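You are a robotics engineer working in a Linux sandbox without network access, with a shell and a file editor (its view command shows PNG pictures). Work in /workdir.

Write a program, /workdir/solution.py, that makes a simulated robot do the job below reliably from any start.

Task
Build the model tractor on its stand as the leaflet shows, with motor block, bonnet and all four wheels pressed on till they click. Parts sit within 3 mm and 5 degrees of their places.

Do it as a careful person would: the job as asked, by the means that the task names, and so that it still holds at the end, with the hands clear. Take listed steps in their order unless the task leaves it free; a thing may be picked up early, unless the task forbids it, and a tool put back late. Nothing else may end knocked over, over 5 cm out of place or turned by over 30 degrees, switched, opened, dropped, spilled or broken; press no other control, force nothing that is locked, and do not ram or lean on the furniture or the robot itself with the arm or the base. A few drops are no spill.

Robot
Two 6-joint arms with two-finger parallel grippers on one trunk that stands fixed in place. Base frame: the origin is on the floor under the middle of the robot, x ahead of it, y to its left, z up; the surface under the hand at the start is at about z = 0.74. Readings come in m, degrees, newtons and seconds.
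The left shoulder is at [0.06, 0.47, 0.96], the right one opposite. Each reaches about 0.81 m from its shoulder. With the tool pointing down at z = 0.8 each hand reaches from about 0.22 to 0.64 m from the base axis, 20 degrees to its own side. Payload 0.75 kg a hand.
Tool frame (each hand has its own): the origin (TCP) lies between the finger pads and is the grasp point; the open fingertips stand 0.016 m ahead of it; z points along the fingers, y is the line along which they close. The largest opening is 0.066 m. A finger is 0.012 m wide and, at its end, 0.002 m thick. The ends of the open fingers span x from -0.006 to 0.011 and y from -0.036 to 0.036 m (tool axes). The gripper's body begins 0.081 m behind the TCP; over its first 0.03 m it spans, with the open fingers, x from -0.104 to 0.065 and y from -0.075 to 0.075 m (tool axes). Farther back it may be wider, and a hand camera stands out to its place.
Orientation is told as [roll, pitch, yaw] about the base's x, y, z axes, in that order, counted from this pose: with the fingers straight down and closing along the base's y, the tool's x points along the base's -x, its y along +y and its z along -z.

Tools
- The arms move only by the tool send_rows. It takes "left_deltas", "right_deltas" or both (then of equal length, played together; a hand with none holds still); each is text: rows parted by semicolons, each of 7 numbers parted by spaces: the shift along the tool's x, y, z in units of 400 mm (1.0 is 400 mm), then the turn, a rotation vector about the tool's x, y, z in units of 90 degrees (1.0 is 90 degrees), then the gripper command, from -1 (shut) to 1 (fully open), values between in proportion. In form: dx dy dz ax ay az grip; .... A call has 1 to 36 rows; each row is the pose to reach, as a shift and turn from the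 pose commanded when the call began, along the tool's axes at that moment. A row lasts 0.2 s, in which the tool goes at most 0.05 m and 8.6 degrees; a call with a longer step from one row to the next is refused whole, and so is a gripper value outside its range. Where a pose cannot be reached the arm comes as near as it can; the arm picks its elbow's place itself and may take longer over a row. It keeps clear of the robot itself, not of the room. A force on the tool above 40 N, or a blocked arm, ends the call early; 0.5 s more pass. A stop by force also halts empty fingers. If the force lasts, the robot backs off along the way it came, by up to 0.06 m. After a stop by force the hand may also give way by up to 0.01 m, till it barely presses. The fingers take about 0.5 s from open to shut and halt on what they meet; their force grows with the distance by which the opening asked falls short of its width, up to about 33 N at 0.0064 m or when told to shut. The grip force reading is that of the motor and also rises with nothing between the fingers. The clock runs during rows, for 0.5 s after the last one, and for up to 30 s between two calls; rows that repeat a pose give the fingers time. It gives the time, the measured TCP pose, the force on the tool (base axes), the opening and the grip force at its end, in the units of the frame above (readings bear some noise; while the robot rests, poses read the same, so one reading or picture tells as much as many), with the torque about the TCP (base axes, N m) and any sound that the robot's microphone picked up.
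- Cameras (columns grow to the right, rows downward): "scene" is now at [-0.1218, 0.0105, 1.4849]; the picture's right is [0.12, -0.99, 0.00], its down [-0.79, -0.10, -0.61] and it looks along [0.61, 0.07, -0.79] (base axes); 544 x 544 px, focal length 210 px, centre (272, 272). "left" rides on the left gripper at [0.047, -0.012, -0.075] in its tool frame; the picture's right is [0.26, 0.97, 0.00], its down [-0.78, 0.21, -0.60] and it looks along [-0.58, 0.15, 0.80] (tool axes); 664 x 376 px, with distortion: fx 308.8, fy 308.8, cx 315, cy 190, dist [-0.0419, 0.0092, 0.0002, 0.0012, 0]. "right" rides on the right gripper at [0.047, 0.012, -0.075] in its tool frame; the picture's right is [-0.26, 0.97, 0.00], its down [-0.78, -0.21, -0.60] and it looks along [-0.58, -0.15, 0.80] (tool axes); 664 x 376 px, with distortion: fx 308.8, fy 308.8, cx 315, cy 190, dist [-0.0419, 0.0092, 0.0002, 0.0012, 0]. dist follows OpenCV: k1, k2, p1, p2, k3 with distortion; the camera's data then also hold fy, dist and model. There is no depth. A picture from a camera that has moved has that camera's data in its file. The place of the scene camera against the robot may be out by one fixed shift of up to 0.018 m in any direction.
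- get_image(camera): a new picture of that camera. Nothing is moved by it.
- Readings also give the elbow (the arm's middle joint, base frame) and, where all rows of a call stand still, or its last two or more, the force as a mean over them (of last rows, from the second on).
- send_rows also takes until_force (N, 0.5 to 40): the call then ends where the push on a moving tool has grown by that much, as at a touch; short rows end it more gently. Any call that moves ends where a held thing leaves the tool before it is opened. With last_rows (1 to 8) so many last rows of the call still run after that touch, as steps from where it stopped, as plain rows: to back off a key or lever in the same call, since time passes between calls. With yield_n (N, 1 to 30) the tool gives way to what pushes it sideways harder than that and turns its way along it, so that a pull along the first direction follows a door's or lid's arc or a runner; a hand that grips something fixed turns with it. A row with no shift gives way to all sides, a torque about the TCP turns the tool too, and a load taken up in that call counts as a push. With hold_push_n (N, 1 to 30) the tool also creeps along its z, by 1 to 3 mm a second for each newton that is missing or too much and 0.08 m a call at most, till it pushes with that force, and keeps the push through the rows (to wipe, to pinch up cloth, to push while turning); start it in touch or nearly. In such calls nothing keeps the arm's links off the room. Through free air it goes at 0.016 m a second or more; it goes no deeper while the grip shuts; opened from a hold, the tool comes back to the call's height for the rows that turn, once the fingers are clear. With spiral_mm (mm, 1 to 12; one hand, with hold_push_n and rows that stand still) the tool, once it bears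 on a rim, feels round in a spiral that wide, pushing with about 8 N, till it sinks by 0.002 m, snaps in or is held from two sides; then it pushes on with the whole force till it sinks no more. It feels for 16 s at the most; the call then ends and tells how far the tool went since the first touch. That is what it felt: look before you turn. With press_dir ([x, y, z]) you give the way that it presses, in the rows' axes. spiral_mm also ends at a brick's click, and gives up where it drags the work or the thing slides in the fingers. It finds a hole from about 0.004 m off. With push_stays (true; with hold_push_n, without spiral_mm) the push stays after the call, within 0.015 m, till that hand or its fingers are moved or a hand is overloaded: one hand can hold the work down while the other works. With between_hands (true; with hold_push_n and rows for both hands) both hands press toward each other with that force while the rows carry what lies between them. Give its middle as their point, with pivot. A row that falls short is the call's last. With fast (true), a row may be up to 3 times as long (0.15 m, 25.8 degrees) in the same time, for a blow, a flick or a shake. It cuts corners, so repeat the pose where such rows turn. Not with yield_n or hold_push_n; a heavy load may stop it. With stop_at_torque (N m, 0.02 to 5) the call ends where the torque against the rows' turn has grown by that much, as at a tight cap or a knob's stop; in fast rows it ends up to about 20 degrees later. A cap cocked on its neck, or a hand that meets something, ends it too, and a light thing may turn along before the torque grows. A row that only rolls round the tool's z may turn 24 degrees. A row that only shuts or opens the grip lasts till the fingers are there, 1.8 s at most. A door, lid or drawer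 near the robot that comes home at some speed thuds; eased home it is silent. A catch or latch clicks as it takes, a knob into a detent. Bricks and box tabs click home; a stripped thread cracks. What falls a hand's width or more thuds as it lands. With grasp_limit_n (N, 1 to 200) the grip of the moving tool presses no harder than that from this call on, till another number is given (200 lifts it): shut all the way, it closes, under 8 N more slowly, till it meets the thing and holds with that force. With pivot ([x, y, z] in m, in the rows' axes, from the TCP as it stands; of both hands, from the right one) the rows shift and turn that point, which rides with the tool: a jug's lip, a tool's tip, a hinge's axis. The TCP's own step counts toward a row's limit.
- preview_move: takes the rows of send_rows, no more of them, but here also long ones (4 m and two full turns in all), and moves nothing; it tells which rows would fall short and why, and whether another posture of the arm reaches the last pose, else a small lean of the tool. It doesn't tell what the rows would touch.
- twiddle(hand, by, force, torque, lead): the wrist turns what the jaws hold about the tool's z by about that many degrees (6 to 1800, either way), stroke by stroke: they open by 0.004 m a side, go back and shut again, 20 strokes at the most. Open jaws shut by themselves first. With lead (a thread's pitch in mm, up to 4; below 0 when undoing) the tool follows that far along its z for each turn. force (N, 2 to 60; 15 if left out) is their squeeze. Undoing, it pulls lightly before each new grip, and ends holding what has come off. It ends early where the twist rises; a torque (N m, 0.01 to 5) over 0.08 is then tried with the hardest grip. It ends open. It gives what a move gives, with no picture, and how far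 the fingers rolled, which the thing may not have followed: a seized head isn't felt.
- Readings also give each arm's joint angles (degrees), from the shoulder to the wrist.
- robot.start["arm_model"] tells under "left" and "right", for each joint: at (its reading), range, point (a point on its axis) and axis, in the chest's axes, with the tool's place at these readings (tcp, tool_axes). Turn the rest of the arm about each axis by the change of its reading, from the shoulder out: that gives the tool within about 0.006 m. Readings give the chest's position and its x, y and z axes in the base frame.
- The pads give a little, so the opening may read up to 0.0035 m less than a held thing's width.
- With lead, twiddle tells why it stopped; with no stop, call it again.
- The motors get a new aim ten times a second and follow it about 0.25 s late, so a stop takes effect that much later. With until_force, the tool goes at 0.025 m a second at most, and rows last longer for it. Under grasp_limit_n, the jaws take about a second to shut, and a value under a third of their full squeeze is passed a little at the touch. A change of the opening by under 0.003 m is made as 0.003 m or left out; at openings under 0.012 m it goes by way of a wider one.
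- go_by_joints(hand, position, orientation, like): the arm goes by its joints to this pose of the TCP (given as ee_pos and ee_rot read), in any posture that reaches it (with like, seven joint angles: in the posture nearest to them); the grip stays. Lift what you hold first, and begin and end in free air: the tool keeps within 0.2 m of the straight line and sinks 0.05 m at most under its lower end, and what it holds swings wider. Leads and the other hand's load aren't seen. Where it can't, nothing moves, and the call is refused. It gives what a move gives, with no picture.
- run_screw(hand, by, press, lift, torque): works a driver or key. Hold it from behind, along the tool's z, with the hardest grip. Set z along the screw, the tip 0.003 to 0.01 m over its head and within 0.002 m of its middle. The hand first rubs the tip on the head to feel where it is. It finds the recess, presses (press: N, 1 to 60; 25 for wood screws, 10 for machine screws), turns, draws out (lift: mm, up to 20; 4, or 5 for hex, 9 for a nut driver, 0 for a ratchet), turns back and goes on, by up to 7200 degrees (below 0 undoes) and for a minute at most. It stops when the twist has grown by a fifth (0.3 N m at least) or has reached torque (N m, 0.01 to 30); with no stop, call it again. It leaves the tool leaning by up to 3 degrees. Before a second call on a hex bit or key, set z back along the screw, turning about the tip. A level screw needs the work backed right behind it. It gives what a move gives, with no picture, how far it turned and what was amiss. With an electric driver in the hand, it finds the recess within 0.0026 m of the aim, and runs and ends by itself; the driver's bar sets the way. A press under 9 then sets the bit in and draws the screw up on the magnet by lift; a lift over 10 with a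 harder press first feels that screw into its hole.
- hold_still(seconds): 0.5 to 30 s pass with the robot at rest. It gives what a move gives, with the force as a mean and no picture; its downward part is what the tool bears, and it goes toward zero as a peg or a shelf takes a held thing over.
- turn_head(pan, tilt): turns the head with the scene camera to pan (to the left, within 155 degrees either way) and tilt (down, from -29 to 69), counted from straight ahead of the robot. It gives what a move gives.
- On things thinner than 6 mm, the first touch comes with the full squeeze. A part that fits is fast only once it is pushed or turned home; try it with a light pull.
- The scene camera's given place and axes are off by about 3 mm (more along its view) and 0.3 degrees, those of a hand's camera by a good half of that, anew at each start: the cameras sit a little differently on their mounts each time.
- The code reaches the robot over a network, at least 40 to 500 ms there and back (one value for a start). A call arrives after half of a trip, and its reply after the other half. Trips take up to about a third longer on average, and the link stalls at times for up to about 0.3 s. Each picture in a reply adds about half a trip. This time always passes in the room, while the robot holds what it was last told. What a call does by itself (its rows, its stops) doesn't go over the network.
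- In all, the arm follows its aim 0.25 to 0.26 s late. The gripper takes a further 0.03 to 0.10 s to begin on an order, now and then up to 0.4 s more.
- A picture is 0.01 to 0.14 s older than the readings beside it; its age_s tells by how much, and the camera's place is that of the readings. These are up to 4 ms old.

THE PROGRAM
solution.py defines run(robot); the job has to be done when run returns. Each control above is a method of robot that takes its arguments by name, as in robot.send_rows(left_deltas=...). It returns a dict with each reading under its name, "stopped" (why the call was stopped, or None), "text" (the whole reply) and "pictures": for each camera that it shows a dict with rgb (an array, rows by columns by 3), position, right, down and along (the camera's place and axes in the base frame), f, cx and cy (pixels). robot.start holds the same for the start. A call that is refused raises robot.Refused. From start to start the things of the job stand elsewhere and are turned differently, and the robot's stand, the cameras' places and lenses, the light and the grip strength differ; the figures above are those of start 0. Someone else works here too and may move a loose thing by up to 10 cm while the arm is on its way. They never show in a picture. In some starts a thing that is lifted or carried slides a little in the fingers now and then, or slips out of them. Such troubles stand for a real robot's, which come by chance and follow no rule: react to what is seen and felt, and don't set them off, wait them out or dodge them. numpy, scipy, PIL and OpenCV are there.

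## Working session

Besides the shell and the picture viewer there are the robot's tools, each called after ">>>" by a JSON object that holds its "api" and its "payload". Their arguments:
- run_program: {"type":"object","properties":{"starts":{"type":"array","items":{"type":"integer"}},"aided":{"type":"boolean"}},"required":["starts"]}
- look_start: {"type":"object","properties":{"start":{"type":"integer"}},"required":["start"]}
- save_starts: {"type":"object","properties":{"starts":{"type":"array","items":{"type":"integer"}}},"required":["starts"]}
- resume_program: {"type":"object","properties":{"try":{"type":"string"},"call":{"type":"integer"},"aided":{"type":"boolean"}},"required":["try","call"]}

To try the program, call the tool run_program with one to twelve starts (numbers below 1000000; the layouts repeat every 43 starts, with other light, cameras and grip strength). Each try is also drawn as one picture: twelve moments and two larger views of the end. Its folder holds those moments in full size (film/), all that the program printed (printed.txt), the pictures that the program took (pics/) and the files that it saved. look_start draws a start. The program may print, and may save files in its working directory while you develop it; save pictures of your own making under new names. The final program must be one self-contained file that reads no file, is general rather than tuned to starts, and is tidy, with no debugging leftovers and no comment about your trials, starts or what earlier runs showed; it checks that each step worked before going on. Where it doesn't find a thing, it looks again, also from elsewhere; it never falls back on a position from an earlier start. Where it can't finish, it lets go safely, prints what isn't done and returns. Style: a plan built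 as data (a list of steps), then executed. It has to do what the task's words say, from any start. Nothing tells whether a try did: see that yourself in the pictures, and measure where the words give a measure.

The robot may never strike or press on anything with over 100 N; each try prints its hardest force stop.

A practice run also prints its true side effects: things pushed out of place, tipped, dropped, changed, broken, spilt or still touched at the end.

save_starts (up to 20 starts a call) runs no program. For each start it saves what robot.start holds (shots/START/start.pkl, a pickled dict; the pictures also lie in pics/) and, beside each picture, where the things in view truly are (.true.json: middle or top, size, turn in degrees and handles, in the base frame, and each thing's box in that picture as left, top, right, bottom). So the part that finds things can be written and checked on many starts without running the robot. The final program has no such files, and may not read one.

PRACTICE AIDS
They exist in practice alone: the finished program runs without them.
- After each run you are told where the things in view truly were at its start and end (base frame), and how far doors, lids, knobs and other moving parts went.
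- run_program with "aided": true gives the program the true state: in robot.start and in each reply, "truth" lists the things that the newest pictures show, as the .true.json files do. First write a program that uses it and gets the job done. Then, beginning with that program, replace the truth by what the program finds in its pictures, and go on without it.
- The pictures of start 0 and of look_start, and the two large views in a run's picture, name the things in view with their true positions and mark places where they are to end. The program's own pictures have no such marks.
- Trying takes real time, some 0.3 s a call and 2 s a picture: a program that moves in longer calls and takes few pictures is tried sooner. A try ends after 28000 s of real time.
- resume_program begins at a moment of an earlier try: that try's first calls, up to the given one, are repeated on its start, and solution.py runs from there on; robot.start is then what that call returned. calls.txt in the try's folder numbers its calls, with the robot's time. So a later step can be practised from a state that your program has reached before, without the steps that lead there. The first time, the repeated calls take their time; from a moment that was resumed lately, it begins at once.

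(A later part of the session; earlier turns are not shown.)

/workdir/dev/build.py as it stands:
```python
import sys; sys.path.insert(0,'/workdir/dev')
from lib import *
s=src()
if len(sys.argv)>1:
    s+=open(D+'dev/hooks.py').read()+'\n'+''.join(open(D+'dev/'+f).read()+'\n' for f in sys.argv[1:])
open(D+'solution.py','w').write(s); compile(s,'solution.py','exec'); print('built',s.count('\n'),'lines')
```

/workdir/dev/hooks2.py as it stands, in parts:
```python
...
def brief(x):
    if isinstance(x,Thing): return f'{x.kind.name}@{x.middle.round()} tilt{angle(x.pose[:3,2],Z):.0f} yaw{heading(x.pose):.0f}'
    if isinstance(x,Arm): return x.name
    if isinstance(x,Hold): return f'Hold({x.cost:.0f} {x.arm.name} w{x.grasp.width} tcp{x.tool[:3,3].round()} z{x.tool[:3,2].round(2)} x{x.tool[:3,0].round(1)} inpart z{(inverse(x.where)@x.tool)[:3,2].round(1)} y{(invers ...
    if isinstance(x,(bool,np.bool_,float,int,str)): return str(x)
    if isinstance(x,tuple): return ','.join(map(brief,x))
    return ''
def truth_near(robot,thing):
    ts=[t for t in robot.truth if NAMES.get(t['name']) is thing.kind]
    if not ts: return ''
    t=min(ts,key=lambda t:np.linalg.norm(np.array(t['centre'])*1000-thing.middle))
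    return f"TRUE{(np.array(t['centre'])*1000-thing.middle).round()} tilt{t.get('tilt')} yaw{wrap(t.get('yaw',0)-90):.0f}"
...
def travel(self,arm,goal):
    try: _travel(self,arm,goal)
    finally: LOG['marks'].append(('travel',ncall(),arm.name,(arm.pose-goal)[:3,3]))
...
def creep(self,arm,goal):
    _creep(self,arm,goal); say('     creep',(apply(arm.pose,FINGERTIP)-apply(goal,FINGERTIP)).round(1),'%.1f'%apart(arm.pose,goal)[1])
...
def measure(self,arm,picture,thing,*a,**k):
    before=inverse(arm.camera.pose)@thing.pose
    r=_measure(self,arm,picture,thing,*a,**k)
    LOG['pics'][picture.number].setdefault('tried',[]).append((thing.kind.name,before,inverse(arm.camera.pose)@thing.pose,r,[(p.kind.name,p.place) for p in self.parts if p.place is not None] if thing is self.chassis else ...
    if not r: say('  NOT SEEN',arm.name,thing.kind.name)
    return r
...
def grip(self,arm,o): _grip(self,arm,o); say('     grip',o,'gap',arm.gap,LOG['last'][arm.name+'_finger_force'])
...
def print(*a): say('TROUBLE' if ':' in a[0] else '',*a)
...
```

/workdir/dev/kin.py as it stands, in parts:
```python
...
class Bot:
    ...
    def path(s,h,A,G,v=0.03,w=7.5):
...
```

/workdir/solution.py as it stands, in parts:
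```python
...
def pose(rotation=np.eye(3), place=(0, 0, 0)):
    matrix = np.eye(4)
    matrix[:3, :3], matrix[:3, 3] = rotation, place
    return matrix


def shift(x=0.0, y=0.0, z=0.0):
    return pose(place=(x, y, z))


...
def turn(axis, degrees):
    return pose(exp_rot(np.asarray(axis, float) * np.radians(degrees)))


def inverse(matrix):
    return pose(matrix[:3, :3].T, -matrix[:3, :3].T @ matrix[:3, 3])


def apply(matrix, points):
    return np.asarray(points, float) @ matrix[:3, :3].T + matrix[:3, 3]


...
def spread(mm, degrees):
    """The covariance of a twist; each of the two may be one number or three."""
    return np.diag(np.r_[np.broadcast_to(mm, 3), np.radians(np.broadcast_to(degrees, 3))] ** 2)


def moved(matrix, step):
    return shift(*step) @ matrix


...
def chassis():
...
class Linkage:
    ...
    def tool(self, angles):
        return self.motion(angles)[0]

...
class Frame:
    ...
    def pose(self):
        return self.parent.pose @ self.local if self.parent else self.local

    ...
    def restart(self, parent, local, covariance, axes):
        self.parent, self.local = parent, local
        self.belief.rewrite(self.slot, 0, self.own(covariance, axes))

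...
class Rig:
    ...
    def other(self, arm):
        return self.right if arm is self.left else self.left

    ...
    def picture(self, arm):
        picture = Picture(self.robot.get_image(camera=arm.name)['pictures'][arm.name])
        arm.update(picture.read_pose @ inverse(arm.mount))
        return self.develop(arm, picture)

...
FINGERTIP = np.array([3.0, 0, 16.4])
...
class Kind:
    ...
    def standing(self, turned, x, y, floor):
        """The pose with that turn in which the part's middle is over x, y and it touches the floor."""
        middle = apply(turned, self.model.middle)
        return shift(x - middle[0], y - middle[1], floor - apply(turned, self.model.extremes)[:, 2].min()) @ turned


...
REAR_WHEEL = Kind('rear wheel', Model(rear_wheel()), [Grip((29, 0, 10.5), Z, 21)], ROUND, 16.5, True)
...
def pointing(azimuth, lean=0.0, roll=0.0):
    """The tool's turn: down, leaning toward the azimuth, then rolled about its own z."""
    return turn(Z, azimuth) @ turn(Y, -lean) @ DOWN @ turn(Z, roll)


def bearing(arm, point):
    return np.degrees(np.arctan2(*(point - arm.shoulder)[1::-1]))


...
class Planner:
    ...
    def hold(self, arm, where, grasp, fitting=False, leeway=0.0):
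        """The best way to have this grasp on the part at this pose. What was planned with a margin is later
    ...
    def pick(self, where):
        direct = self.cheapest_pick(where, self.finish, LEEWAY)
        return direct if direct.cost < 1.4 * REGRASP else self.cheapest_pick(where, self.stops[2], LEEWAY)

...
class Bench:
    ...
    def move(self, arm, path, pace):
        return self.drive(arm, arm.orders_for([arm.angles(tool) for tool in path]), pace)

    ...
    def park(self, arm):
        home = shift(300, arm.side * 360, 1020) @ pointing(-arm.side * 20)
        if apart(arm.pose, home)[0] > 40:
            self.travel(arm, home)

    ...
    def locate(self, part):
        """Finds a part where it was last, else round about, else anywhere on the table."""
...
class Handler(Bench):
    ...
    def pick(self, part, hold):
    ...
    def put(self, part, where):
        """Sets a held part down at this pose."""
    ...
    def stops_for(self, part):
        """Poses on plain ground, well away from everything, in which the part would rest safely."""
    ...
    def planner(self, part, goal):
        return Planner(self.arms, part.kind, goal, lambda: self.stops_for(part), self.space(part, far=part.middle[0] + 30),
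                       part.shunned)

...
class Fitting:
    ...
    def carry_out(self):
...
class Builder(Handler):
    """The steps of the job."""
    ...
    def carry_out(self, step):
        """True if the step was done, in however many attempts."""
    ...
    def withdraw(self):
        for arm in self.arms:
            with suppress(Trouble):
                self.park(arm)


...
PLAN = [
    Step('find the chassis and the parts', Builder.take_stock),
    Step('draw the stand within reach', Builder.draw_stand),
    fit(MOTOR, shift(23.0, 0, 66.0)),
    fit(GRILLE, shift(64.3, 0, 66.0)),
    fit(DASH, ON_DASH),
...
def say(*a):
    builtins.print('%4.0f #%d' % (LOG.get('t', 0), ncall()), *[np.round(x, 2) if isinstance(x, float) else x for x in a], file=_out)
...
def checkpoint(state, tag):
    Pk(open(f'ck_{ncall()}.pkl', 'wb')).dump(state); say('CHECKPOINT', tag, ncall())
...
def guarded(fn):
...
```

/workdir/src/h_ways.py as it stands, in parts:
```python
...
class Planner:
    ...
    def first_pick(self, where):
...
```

```bash
cd /workdir; cat src/h_search.py; cat dev/ck.py; cat dev/lib.py | head -30
```

```text
# ---------------------------------------------------------------- finding the parts


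def from_above(picture, height):
    """The pixel of each cell of the table at this height, and which cells the picture shows."""
    points = apply(inverse(picture.pose), np.dstack([CELLS, np.full(CELLS.shape[:2], height)]))
    pixels = picture.project(points)
    distance = np.linalg.norm(points, axis=2)
    shown = picture.shows(pixels, distance + 150) & (points[..., 2] > 0.6 * distance) & (distance < 450)
    shown &= picture.pose[2, 3] - height > 0.5 * distance
    return np.where(shown[..., None], pixels, 0).astype(np.float32), shown


def blurred(image, sigma):
    return cv2.GaussianBlur(image.astype(np.float32), (0, 0), sigma)


def corner_strength(picture):
    """High where sharp edges of several directions lie close together, as on a part and not on a shadow or a rim."""
    field = edge_field(np.log(picture.rgb + 40), 0.2) * cv2.erode(np.isinf(picture.blocked).astype(np.float32), np.ones((7, 7)))[..., None]
    strength = np.linalg.norm(field, axis=2)
    return blurred(strength ** 2, 9) - np.linalg.norm(blurred(field * strength[..., None], 9), axis=2)


class Ground:
    """The table from above: where it is bare, where the boards lie, and where a part may be set down."""

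    def __init__(self):
        self.seen, self.bare, self.wood, self.plain = np.zeros((4, *CELLS.shape[:2]), np.float32)

    def add(self, picture):
        pixels, shown = from_above(picture, (TABLE + BOARD) / 2)
        tones = picture.tones(picture.sample(pixels))
        bare, wood = (likeness(cv2.blur(tones, (2, 2)), COLOUR_NAMES.index(name)) > 0.12 for name in ('table', 'wood'))
        even = abs(tones[..., 0] - cv2.medianBlur(tones[..., 0], 5)) < 0.1
        for tally, cells in ((self.seen, True), (self.bare, bare), (self.wood, wood), (self.plain, (bare | wood) & even)):
            tally += shown & cells

    def clear(self, cells):
        """Notes that these cells are bare."""
        self.seen[cells] = self.bare[cells] = self.plain[cells] = 1

    def most(self, tally, share=0.5):
        return (tally > share * self.seen).astype(np.uint8)

    @property
    def front(self):
        """The x of the table's near edge."""
        share = (self.bare + self.wood).sum(1) / (self.seen.sum(1) + 30)
        return CELLS[np.argmax(np.convolve(share > 0.5, np.ones(5))[4:] == 5), 0, 0] + CELL

    @property
    def boards(self):
        """The cells that the boards cover, with their rims."""
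        wood = cv2.morphologyEx(self.most(self.wood), cv2.MORPH_OPEN, np.ones((7, 7)))
        outlines = cv2.findContours(wood, cv2.RETR_EXTERNAL, cv2.CHAIN_APPROX_SIMPLE)[0]
        boards = np.zeros_like(wood)
        for outline in sorted(outlines, key=cv2.contourArea)[-2:]:
            cv2.fillConvexPoly(boards, np.rint(cv2.boxPoints(cv2.minAreaRect(outline))).astype(np.int32), 1)
        return cv2.dilate(boards, None) > 0

    def heights(self):
        """How low a hand may go over each cell. It stays high over the far corners, which are no part of the job."""
        boards = self.boards
        across = CELLS[0, boards.any(0), 1]
        outside = (CELLS[..., 1] > across.max(initial=300) + 20) | (CELLS[..., 1] < across.min(initial=-300) - 60)
        return np.where(outside & (CELLS[..., 0] > self.front + 255), TABLE + 100, np.where(boards, BOARD, TABLE))

    def level_room(self):
        """For each cell, how far the plain ground of one height reaches round it."""
        plain = self.most(self.plain, 0.6) & (CELLS[..., 0] > self.front) & (self.heights() < TABLE + 50)
        boards = self.boards
        levels = (~boards, cv2.erode(boards.astype(np.uint8), np.ones((7, 7))))
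        return sum(cv2.distanceTransform(plain & level, cv2.DIST_L2, 5) for level in levels) * CELL


def candidates(pictures, kind, front, count):
    """Places on the table where a small thing with the colours of this kind shows in all views, the likeliest first."""
    colour, corners, seen = np.zeros((3, *CELLS.shape[:2]), np.float32)
    for picture in pictures:
        pixels, shown = from_above(picture, BOARD + 8)
        shown &= CELLS[..., 0] > front
        colour[shown] += colour_evidence(picture.tones(picture.sample(pixels)[shown]))[:, kind.model.main_colour].clip(0)
        corners += np.sqrt(cv2.remap(corner_strength(picture), pixels, None, cv2.INTER_LINEAR).clip(0)) * shown
        seen += shown
    colour, corners = (blurred(tally / (seen + 0.3), 2.5) for tally in (colour, corners))
    colour, corners = ((tally - blurred(tally, 12)).clip(0) for tally in (colour, corners))
    strength = corners * (colour + 0.05) * np.interp(CELLS[..., 0], front + np.array([370, 440]), (1, 0))
    peaks = np.argwhere((strength == cv2.dilate(strength, np.ones((15, 15)))) & (strength > 1e-4))
    return [np.r_[CELLS[tuple(peak)], BOARD + 8] for peak in sorted(peaks, key=lambda peak: -strength[tuple(peak)])[:count]]


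def best_views(pictures, point, reach, count):
    """The pictures that show most of a ball round the point, from nearest."""
    ball = point + reach * unit(np.array(list(itertools.product((-1, 0, 1), (-1, 0, 1), (0, 1))), float))

    def worth(picture):
        seen = apply(inverse(picture.pose), ball)
        distance = np.linalg.norm(point - picture.pose[:3, 3])
        return (picture.shows(picture.project(seen), distance + 150) & (seen[:, 2] > 0)).mean() ** 3 * 250 / distance

    return [picture for picture in sorted(pictures, key=worth)[::-1][:count] if worth(picture) > 0.08]


def socket_evidence(picture, kind, where):
    """From -1 to 1: whether the sockets that should face the camera show as dark spots."""
    facing = -unit(apply(inverse(where), picture.pose[:3, 3]))[2]
    if facing < 0.3 or not kind.sockets:
        return 0.0

    def brightness(points, percentile):
        return np.percentile(picture.sample(picture.pixels_of(apply(where, points))[None]).mean(2), percentile) + 10

    contrasts = [np.log(brightness(middle + circle(5.5, 16), 50) / brightness(middle + circle(1.3, 8), 30))
                 for middle in kind.sockets]
    return facing * np.clip(np.mean(contrasts) / 0.3 - 1, -1, 1)


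@dataclass
class Sighting:
    """A pose that may explain some pictures, and the share of its edges that they show."""
    score: float
    pose: np.ndarray
    support: float = 0.0


def ranked(sightings):
    return sorted(sightings, key=lambda sighting: -sighting.score)


class Search:
    """Seeks how a part of one kind lies near a point, in the two pictures that show that place best."""

    def __init__(self, pictures, kind, point):
        self.kind, self.model, self.point = kind, kind.model, point
        self.pictures = best_views(pictures, point, self.model.reach, 2)
        self.windows = [Window(picture, apply(inverse(picture.pose), point), 1.3 * self.model.reach + 25,
                               max(1.4, self.model.reach / 15)) for picture in self.pictures]

    def slid(self, where):
        """Slides a pose to its best place in each picture, and puts it where those lines of sight meet."""
        middle = apply(where, self.model.middle)
        lowest = apply(where, self.model.extremes)[:, 2].min()
        weight, pull, scores = np.outer(Z, Z) * 0.08, Z * 0.08 * (middle[2] - lowest + BOARD - 4), []
        for picture, window in zip(self.pictures, self.windows):
            score, in_camera = window.match(self.model, inverse(picture.pose) @ where)
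            sight = picture.pose[:3, :3] @ unit(apply(in_camera, self.model.middle))
            across = np.eye(3) - np.outer(sight, sight)
            weight, pull, scores = weight + across, pull + across @ picture.pose[:3, 3], scores + [score]
        return Sighting(np.mean(scores), moved(where, np.linalg.solve(weight, pull) - middle))

    def climbed(self, sighting):
        sighting = self.slid(sighting.pose)
        for degrees, axis in itertools.product((18, 11, 6), np.eye(3)):
            middle = shift(*apply(sighting.pose, self.model.middle))
            turned = [middle @ turn(axis, side * degrees) @ inverse(middle) @ sighting.pose for side in SIDES]
            sighting = ranked([sighting, *map(self.slid, turned)])[0]
        return sighting

    def polished(self, where):
        """Fits a pose to the edges, and tells how well it then explains the pictures."""
        model, (main, *rest) = self.model, self.pictures
        loose, slack = (adjoint(shift(*model.middle)) @ spread(*by) @ adjoint(shift(*model.middle)).T for by in ((5, 12), (1, 1)))
        where = main.pose @ fit_edges(main, model, inverse(main.pose) @ where, loose, (8, 6, 5, 4, 3), more_pictures=rest).in_camera
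        fits = [fit_edges(picture, model, inverse(picture.pose) @ where, slack, (3, 2)) for picture in self.pictures]
        scores = [Window(picture, apply(fit.in_camera, model.middle), model.reach + 5, max(0.8, model.reach / 30))
                  .match(model, fit.in_camera, slide=False)[0] for picture, fit in zip(self.pictures, fits)]
        support = sum(fit.support * fit.edges for fit in fits) / max(1, sum(fit.edges for fit in fits))
        sockets = sum(socket_evidence(picture, self.kind, picture.pose @ fit.in_camera) for picture, fit in zip(self.pictures, fits))
        upright = 1.1 if where[2, 2] > 0.85 else 1.0
        return Sighting(np.mean(scores) * (0.3 + support) * upright * (1 + 0.2 * sockets), where, support)

    def guesses(self, count):
        """The best few of the poses in which the part can rest, turned all ways."""
        turns = [turn(Z, yaw) @ lying for lying, _ in self.kind.rests for yaw in range(0, 360, 20)] if self.pictures else []
        tries = ranked(self.slid(self.kind.standing(turned, *self.point[:2], BOARD)) for turned in self.kind.unlike(turns, 10))
        distinct = self.kind.unlike([guess.pose for guess in tries], 35)[:count]
        return [guess for guess in tries if any(guess.pose is where for where in distinct)]

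    def refined(self, guesses):
        climbs = ranked(map(self.climbed, guesses))
        return ranked(self.polished(guess.pose) for guess in climbs[:3] + guesses)[0]

    def right_way_round(self, sighting):
        """Compares all the ways in which the part could fill much the same space. The best comes first."""
        for _ in range(3):
            ways = ranked([sighting] + [self.polished(sighting.pose @ flip) for flip in self.kind.flips])
            if ways[0].score < 1.05 * sighting.score:
                break
            sighting = ways[0]
        distinct = self.kind.unlike([way.pose for way in ways], 30)
        return [way for way in ways if any(way.pose is where for where in distinct)]
import sys; sys.path.insert(0,'/workdir/dev')
from lib import *
exec(src()); np.set_printoptions(precision=1,suppress=True,linewidth=170)
def restore(run,call):
    class U(pickle.Unpickler):
        def persistent_load(s, k): return None if k == 'robot' else globals()[k]
    return U(open(glob.glob(f'/workdir/runs/{run}/ck_{call}.pkl')[0], 'rb')).load()
def cks(run): return sorted(int(f.split('ck_')[1][:-4]) for f in glob.glob(f'/workdir/runs/{run}/ck_*.pkl'))
def groundpic(b):
    g=b.ground; s=g.seen+.01; im=np.dstack([g.bare/s*255,(g.bare+.7*g.wood)/s*255,(g.bare+g.wood)/s*255]).clip(0,255).astype(np.uint8); im[g.seen==0]=(80,0,0)
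    bd=g.boards.astype(np.uint8); im[(bd-cv2.erode(bd,None))>0]=(0,0,255)
    lr=g.level_room(); im2=cv2.cvtColor((lr*4).clip(0,255).astype(np.uint8),cv2.COLOR_GRAY2BGR); im2[g.most(g.plain,.6)==0]=(0,0,120)
    for t in b.things: im2[cell_of(apply(t.pose,t.model.shell))]=(0,255,0)
    return [np.ascontiguousarray(i[::-1,::-1]) for i in(im,im2)]
if __name__=='__main__':
    ims=[]
    for run in sys.argv[1:]:
        b=restore(run,cks(run)[0]); ims+=groundpic(b); print(run,b.ground.front)
    sheet(ims,2,720)
import pickle,sys,os,time,json,glob,types
D='/workdir/'
def src(*pre):
    return ''.join(open(f).read() for f in sorted(glob.glob(D+'src/*.py')) if os.path.basename(f)[0] in pre or not pre)
sys.path.insert(0,D+'dev')
from sheet import sheet,lab
def loadlog(run): return pickle.load(open(sorted(glob.glob(D+f'runs/{run}*/log.pkl'),key=len)[0],'rb'))
```

```bash
cd /workdir; for d in runs/015_start*; do if [ -d $d ]; then echo $d $(stat -c %y $d/dev.txt | cut -c12-19) $(stat -c %y $d/log.pkl | cut -c12-19) $(stat -c %y $d/calls.txt | cut -c12-19) $(ls $d/pics | grep -c png); fi; done; ls -la --time-style=full-iso runs/015_start0 | head -30; grep -h "=====" runs/015_start12/dev.txt; df -h /workdir | tail -1
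```

```text
runs/015_start0 14:38:22 14:38:22 00:00:00 122
runs/015_start12 15:16:30 15:16:30 00:00:00 237
runs/015_start19 14:30:27 14:30:27 00:00:00 94
runs/015_start26 14:57:27 14:57:27 00:00:00 158
runs/015_start28 14:51:08 14:51:08 00:00:00 163
runs/015_start3 15:00:00 15:00:00 00:00:00 186
runs/015_start33 14:40:48 14:40:48 00:00:00 125
runs/015_start36 14:11:20 14:11:20 00:00:00 35
runs/015_start38 14:48:07 14:48:07 00:00:00 151
runs/015_start4 14:48:41 14:48:41 00:00:00 140
runs/015_start5 14:33:12 14:33:12 00:00:00 97
runs/015_start9 14:32:15 14:32:15 00:00:00 91
total 39436
drwxr-xr-x  4 agent agent    4096 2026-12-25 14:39:00.715595126 +0000 .
drwxr-xr-x 42 agent agent    4096 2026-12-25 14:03:32.231521769 +0000 ..
-rw-r--r--  1 agent agent    9387 1970-01-01 00:00:00.000000000 +0000 calls.txt
-rw-r--r--  1 agent agent 5112729 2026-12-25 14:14:32.587544528 +0000 ck_127.pkl
-rw-r--r--  1 agent agent 5140594 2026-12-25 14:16:08.795547844 +0000 ck_154.pkl
-rw-r--r--  1 agent agent 5169272 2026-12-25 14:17:33.819550774 +0000 ck_180.pkl
-rw-r--r--  1 agent agent 5205352 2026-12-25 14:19:44.627555282 +0000 ck_213.pkl
-rw-r--r--  1 agent agent 5760817 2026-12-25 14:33:48.655584371 +0000 ck_369.pkl
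-rw-r--r--  1 agent agent 4843351 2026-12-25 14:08:36.099532242 +0000 ck_57.pkl
-rw-r--r--  1 agent agent 5787079 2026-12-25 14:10:48.863536817 +0000 ck_78.pkl
-rw-r--r--  1 agent agent   23699 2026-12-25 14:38:22.687593815 +0000 dev.txt
drwxr-xr-x  2 agent agent    4096 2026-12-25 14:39:00.631595123 +0000 film
-rw-r--r--  1 agent agent 1058902 1970-01-01 00:00:00.000000000 +0000 film.png
-rw-r--r--  1 agent agent 2083539 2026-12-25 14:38:22.683593815 +0000 log.pkl
drwxr-xr-x  2 agent agent   12288 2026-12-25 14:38:14.972880235 +0000 pics
-rw-r--r--  1 agent agent      60 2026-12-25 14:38:22.615593813 +0000 printed.txt
-rw-r--r--  1 agent agent  129409 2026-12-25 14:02:31.675361880 +0000 solution.py
   0 #0 ===== 0 find the chassis and the parts
  92 #57 ===== 1 draw the stand within reach
 157 #77 ===== 2 fit the motor block
 338 #145 ===== 3 fit the grille
 436 #186 ===== 4 fit the dash
 503 #213 ===== 5 fit the bonnet
 643 #268 ===== 6 fit the left rear wheel
 935 #383 ===== 7 fit the right rear wheel
1301 #535 ===== 8 fit the left front wheel
1398 #574 ===== 9 fit the right front wheel
1726 #689 ===== 10 fit the ballast
1992 #789 ===== 11 fit the seat
2047 #815 ===== 12 fit the left mudguard
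2136 #855 ===== 13 fit the right mudguard
/dev/vda        252G  4.7G   77G   6% /
```

```bash
cd /workdir; cat > dev/x7.py <<'EOF'
Builder.sightings=quick_sightings
ATTEMPTS=2
CAP=1150
START=int(os.path.basename(os.getcwd()).split('start')[1])
GROUPS={'W':(2,3,26,12,33),'L':(0,14,8),'T':(5,7,19),'F':(9,)}
STEPS={'W':[0,1,6,7,8,9,10,11,12,14],'L':[0,1,12,13,14,15,16,20],'T':[0,1,2,3,4,5,17,18,19],'F':[0]}
def some(robot,steps):
    b=Builder(robot,[s.details[0] for s in PLAN if s.action is Builder.fit]); bad=[]
    try:
        for i in steps:
            step=PLAN[i]; say('=====',i,step.name)
            if i==20: b.parts=[p for p in b.parts if p.place is not None]
            if not b.carry_out(step):
                bad.append(step.name); say('FAILED',step.name)
                if i<3: break
            checkpoint(b,str(i))
        b.withdraw()
    except TimeUp: bad.append('TIME UP')
    say('END',bad); builtins.print('END',bad); return b
def flat(b):
    part=[p for p in b.parts if p.kind is REAR_WHEEL][0]; b.locate(part)
    pl=b.planner(part,b.chassis.pose@PLAN[6].details[1]); hold=pl.first_pick(part.pose); arm=hold.arm
    b.pick(part,hold); b.move(arm,[moved(arm.pose,Z*30)],8.)
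    spots=[w for w,c in b.stops_for(part) if abs(w[2,2])>.9]; spots=[apply(w,part.model.middle)-Z*10.5 for w in spots]
    spot=min(spots,key=lambda s:abs(np.linalg.norm((s-arm.shoulder)[:2])-400)); say('spot',spot)
    az=bearing(arm,spot); tool=pointing(az,40,90); w=tool@part.local
    w=part.kind.standing(pose(w[:3,:3]),spot[0],spot[1],spot[2]); b.put(part,w)
    w=part.kind.standing(np.eye(4),*spot); part.restart(None,w,spread(10,10),w)
    helper=b.rig.other(arm)
    def trial(name,gap,lean,roll,tip,press):
        """tip: the middle between the fingertips (toward the robot, height)"""
        b.locate(part); b.park(helper); c=part.middle-Z*10.5; az=bearing(arm,c); out=-apply(turn(Z,az),X)
        say('TRIAL',name,brief(part)); arm.opening=gap
        goal=shift(*(c+out*tip[0]+Z*tip[1]))@pointing(az,lean,roll)@shift(*-FINGERTIP)
        b.travel(arm,moved(goal,Z*34)); b.measure(arm,b.rig.picture(arm),part)
        c=part.middle-Z*10.5; goal=shift(*(c+out*tip[0]+Z*tip[1]))@pointing(az,lean,roll)@shift(*-FINGERTIP)
        for h in (26,20): b.creep(arm,moved(goal,Z*h))
        b.move(arm,[moved(goal,-Z*press)],4.); say('  at',apply(inverse(goal)@arm.pose,FINGERTIP)-FINGERTIP); b.rig.picture(arm)
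        b.rig.grip(arm,0); b.rig.picture(arm); b.move(arm,[moved(arm.pose,Z*30)],5.); b.rig.picture(arm); say('  lifted gap',arm.gap,truth_near(b.rig.robot,part))
        if arm.gap>5:
            b.move(arm,[moved(arm.pose,Z*30)],15.); b.rig.picture(arm); say('  higher gap',arm.gap,truth_near(b.rig.robot,part))
            b.move(arm,[moved(goal,Z*1)],6.)
        b.rig.grip(arm,min(66,gap+4)); b.move(arm,[moved(arm.pose,Z*40)],8.)
    for t in (('rim',40,12,90,(33,14),2),('rim0',40,0,90,(33,18),3),('chord',66,10,0,(34,3),0),('bevel',50,45,90,(27,18),0),('bevel2',44,38,90,(28,14.5),1)):
        try: trial(*t)
        except Trouble as e: say('TROUBLE',e)
def main(robot):
    g=next(k for k,v in GROUPS.items() if START in v); b=some(robot,STEPS[g])
    if g=='F': flat(b)
run=guarded(main)
EOF
python3 dev/build.py hooks2.py x7.py; python3 -m pyflakes solution.py 2>/dev/null | head
```

```text
built 2822 lines
```

```bash
cd /workdir; python3 - <<'EOF'
s=open('dev/x7.py').read()
s=s.replace("for h in (26,20): b.creep(arm,moved(goal,Z*h))","for h in (26,20): b.creep(arm,moved(goal,Z*h) if lean<30 else goal@shift(z=6-h))")
s=s.replace("b.travel(arm,moved(goal,Z*34))","b.travel(arm,moved(goal,Z*34) if lean<30 else goal@shift(z=-34))")
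s=s.replace("('bevel',50,45,90,(27,18),0),('bevel2',44,38,90,(28,14.5),1)","('bevel',36,45,90,(26,12.5),1),('bevel2',46,35,90,(22,13),1)")
open('dev/x7.py','w').write(s)
EOF
python3 dev/build.py hooks2.py x7.py
```

```text
built 2822 lines
```

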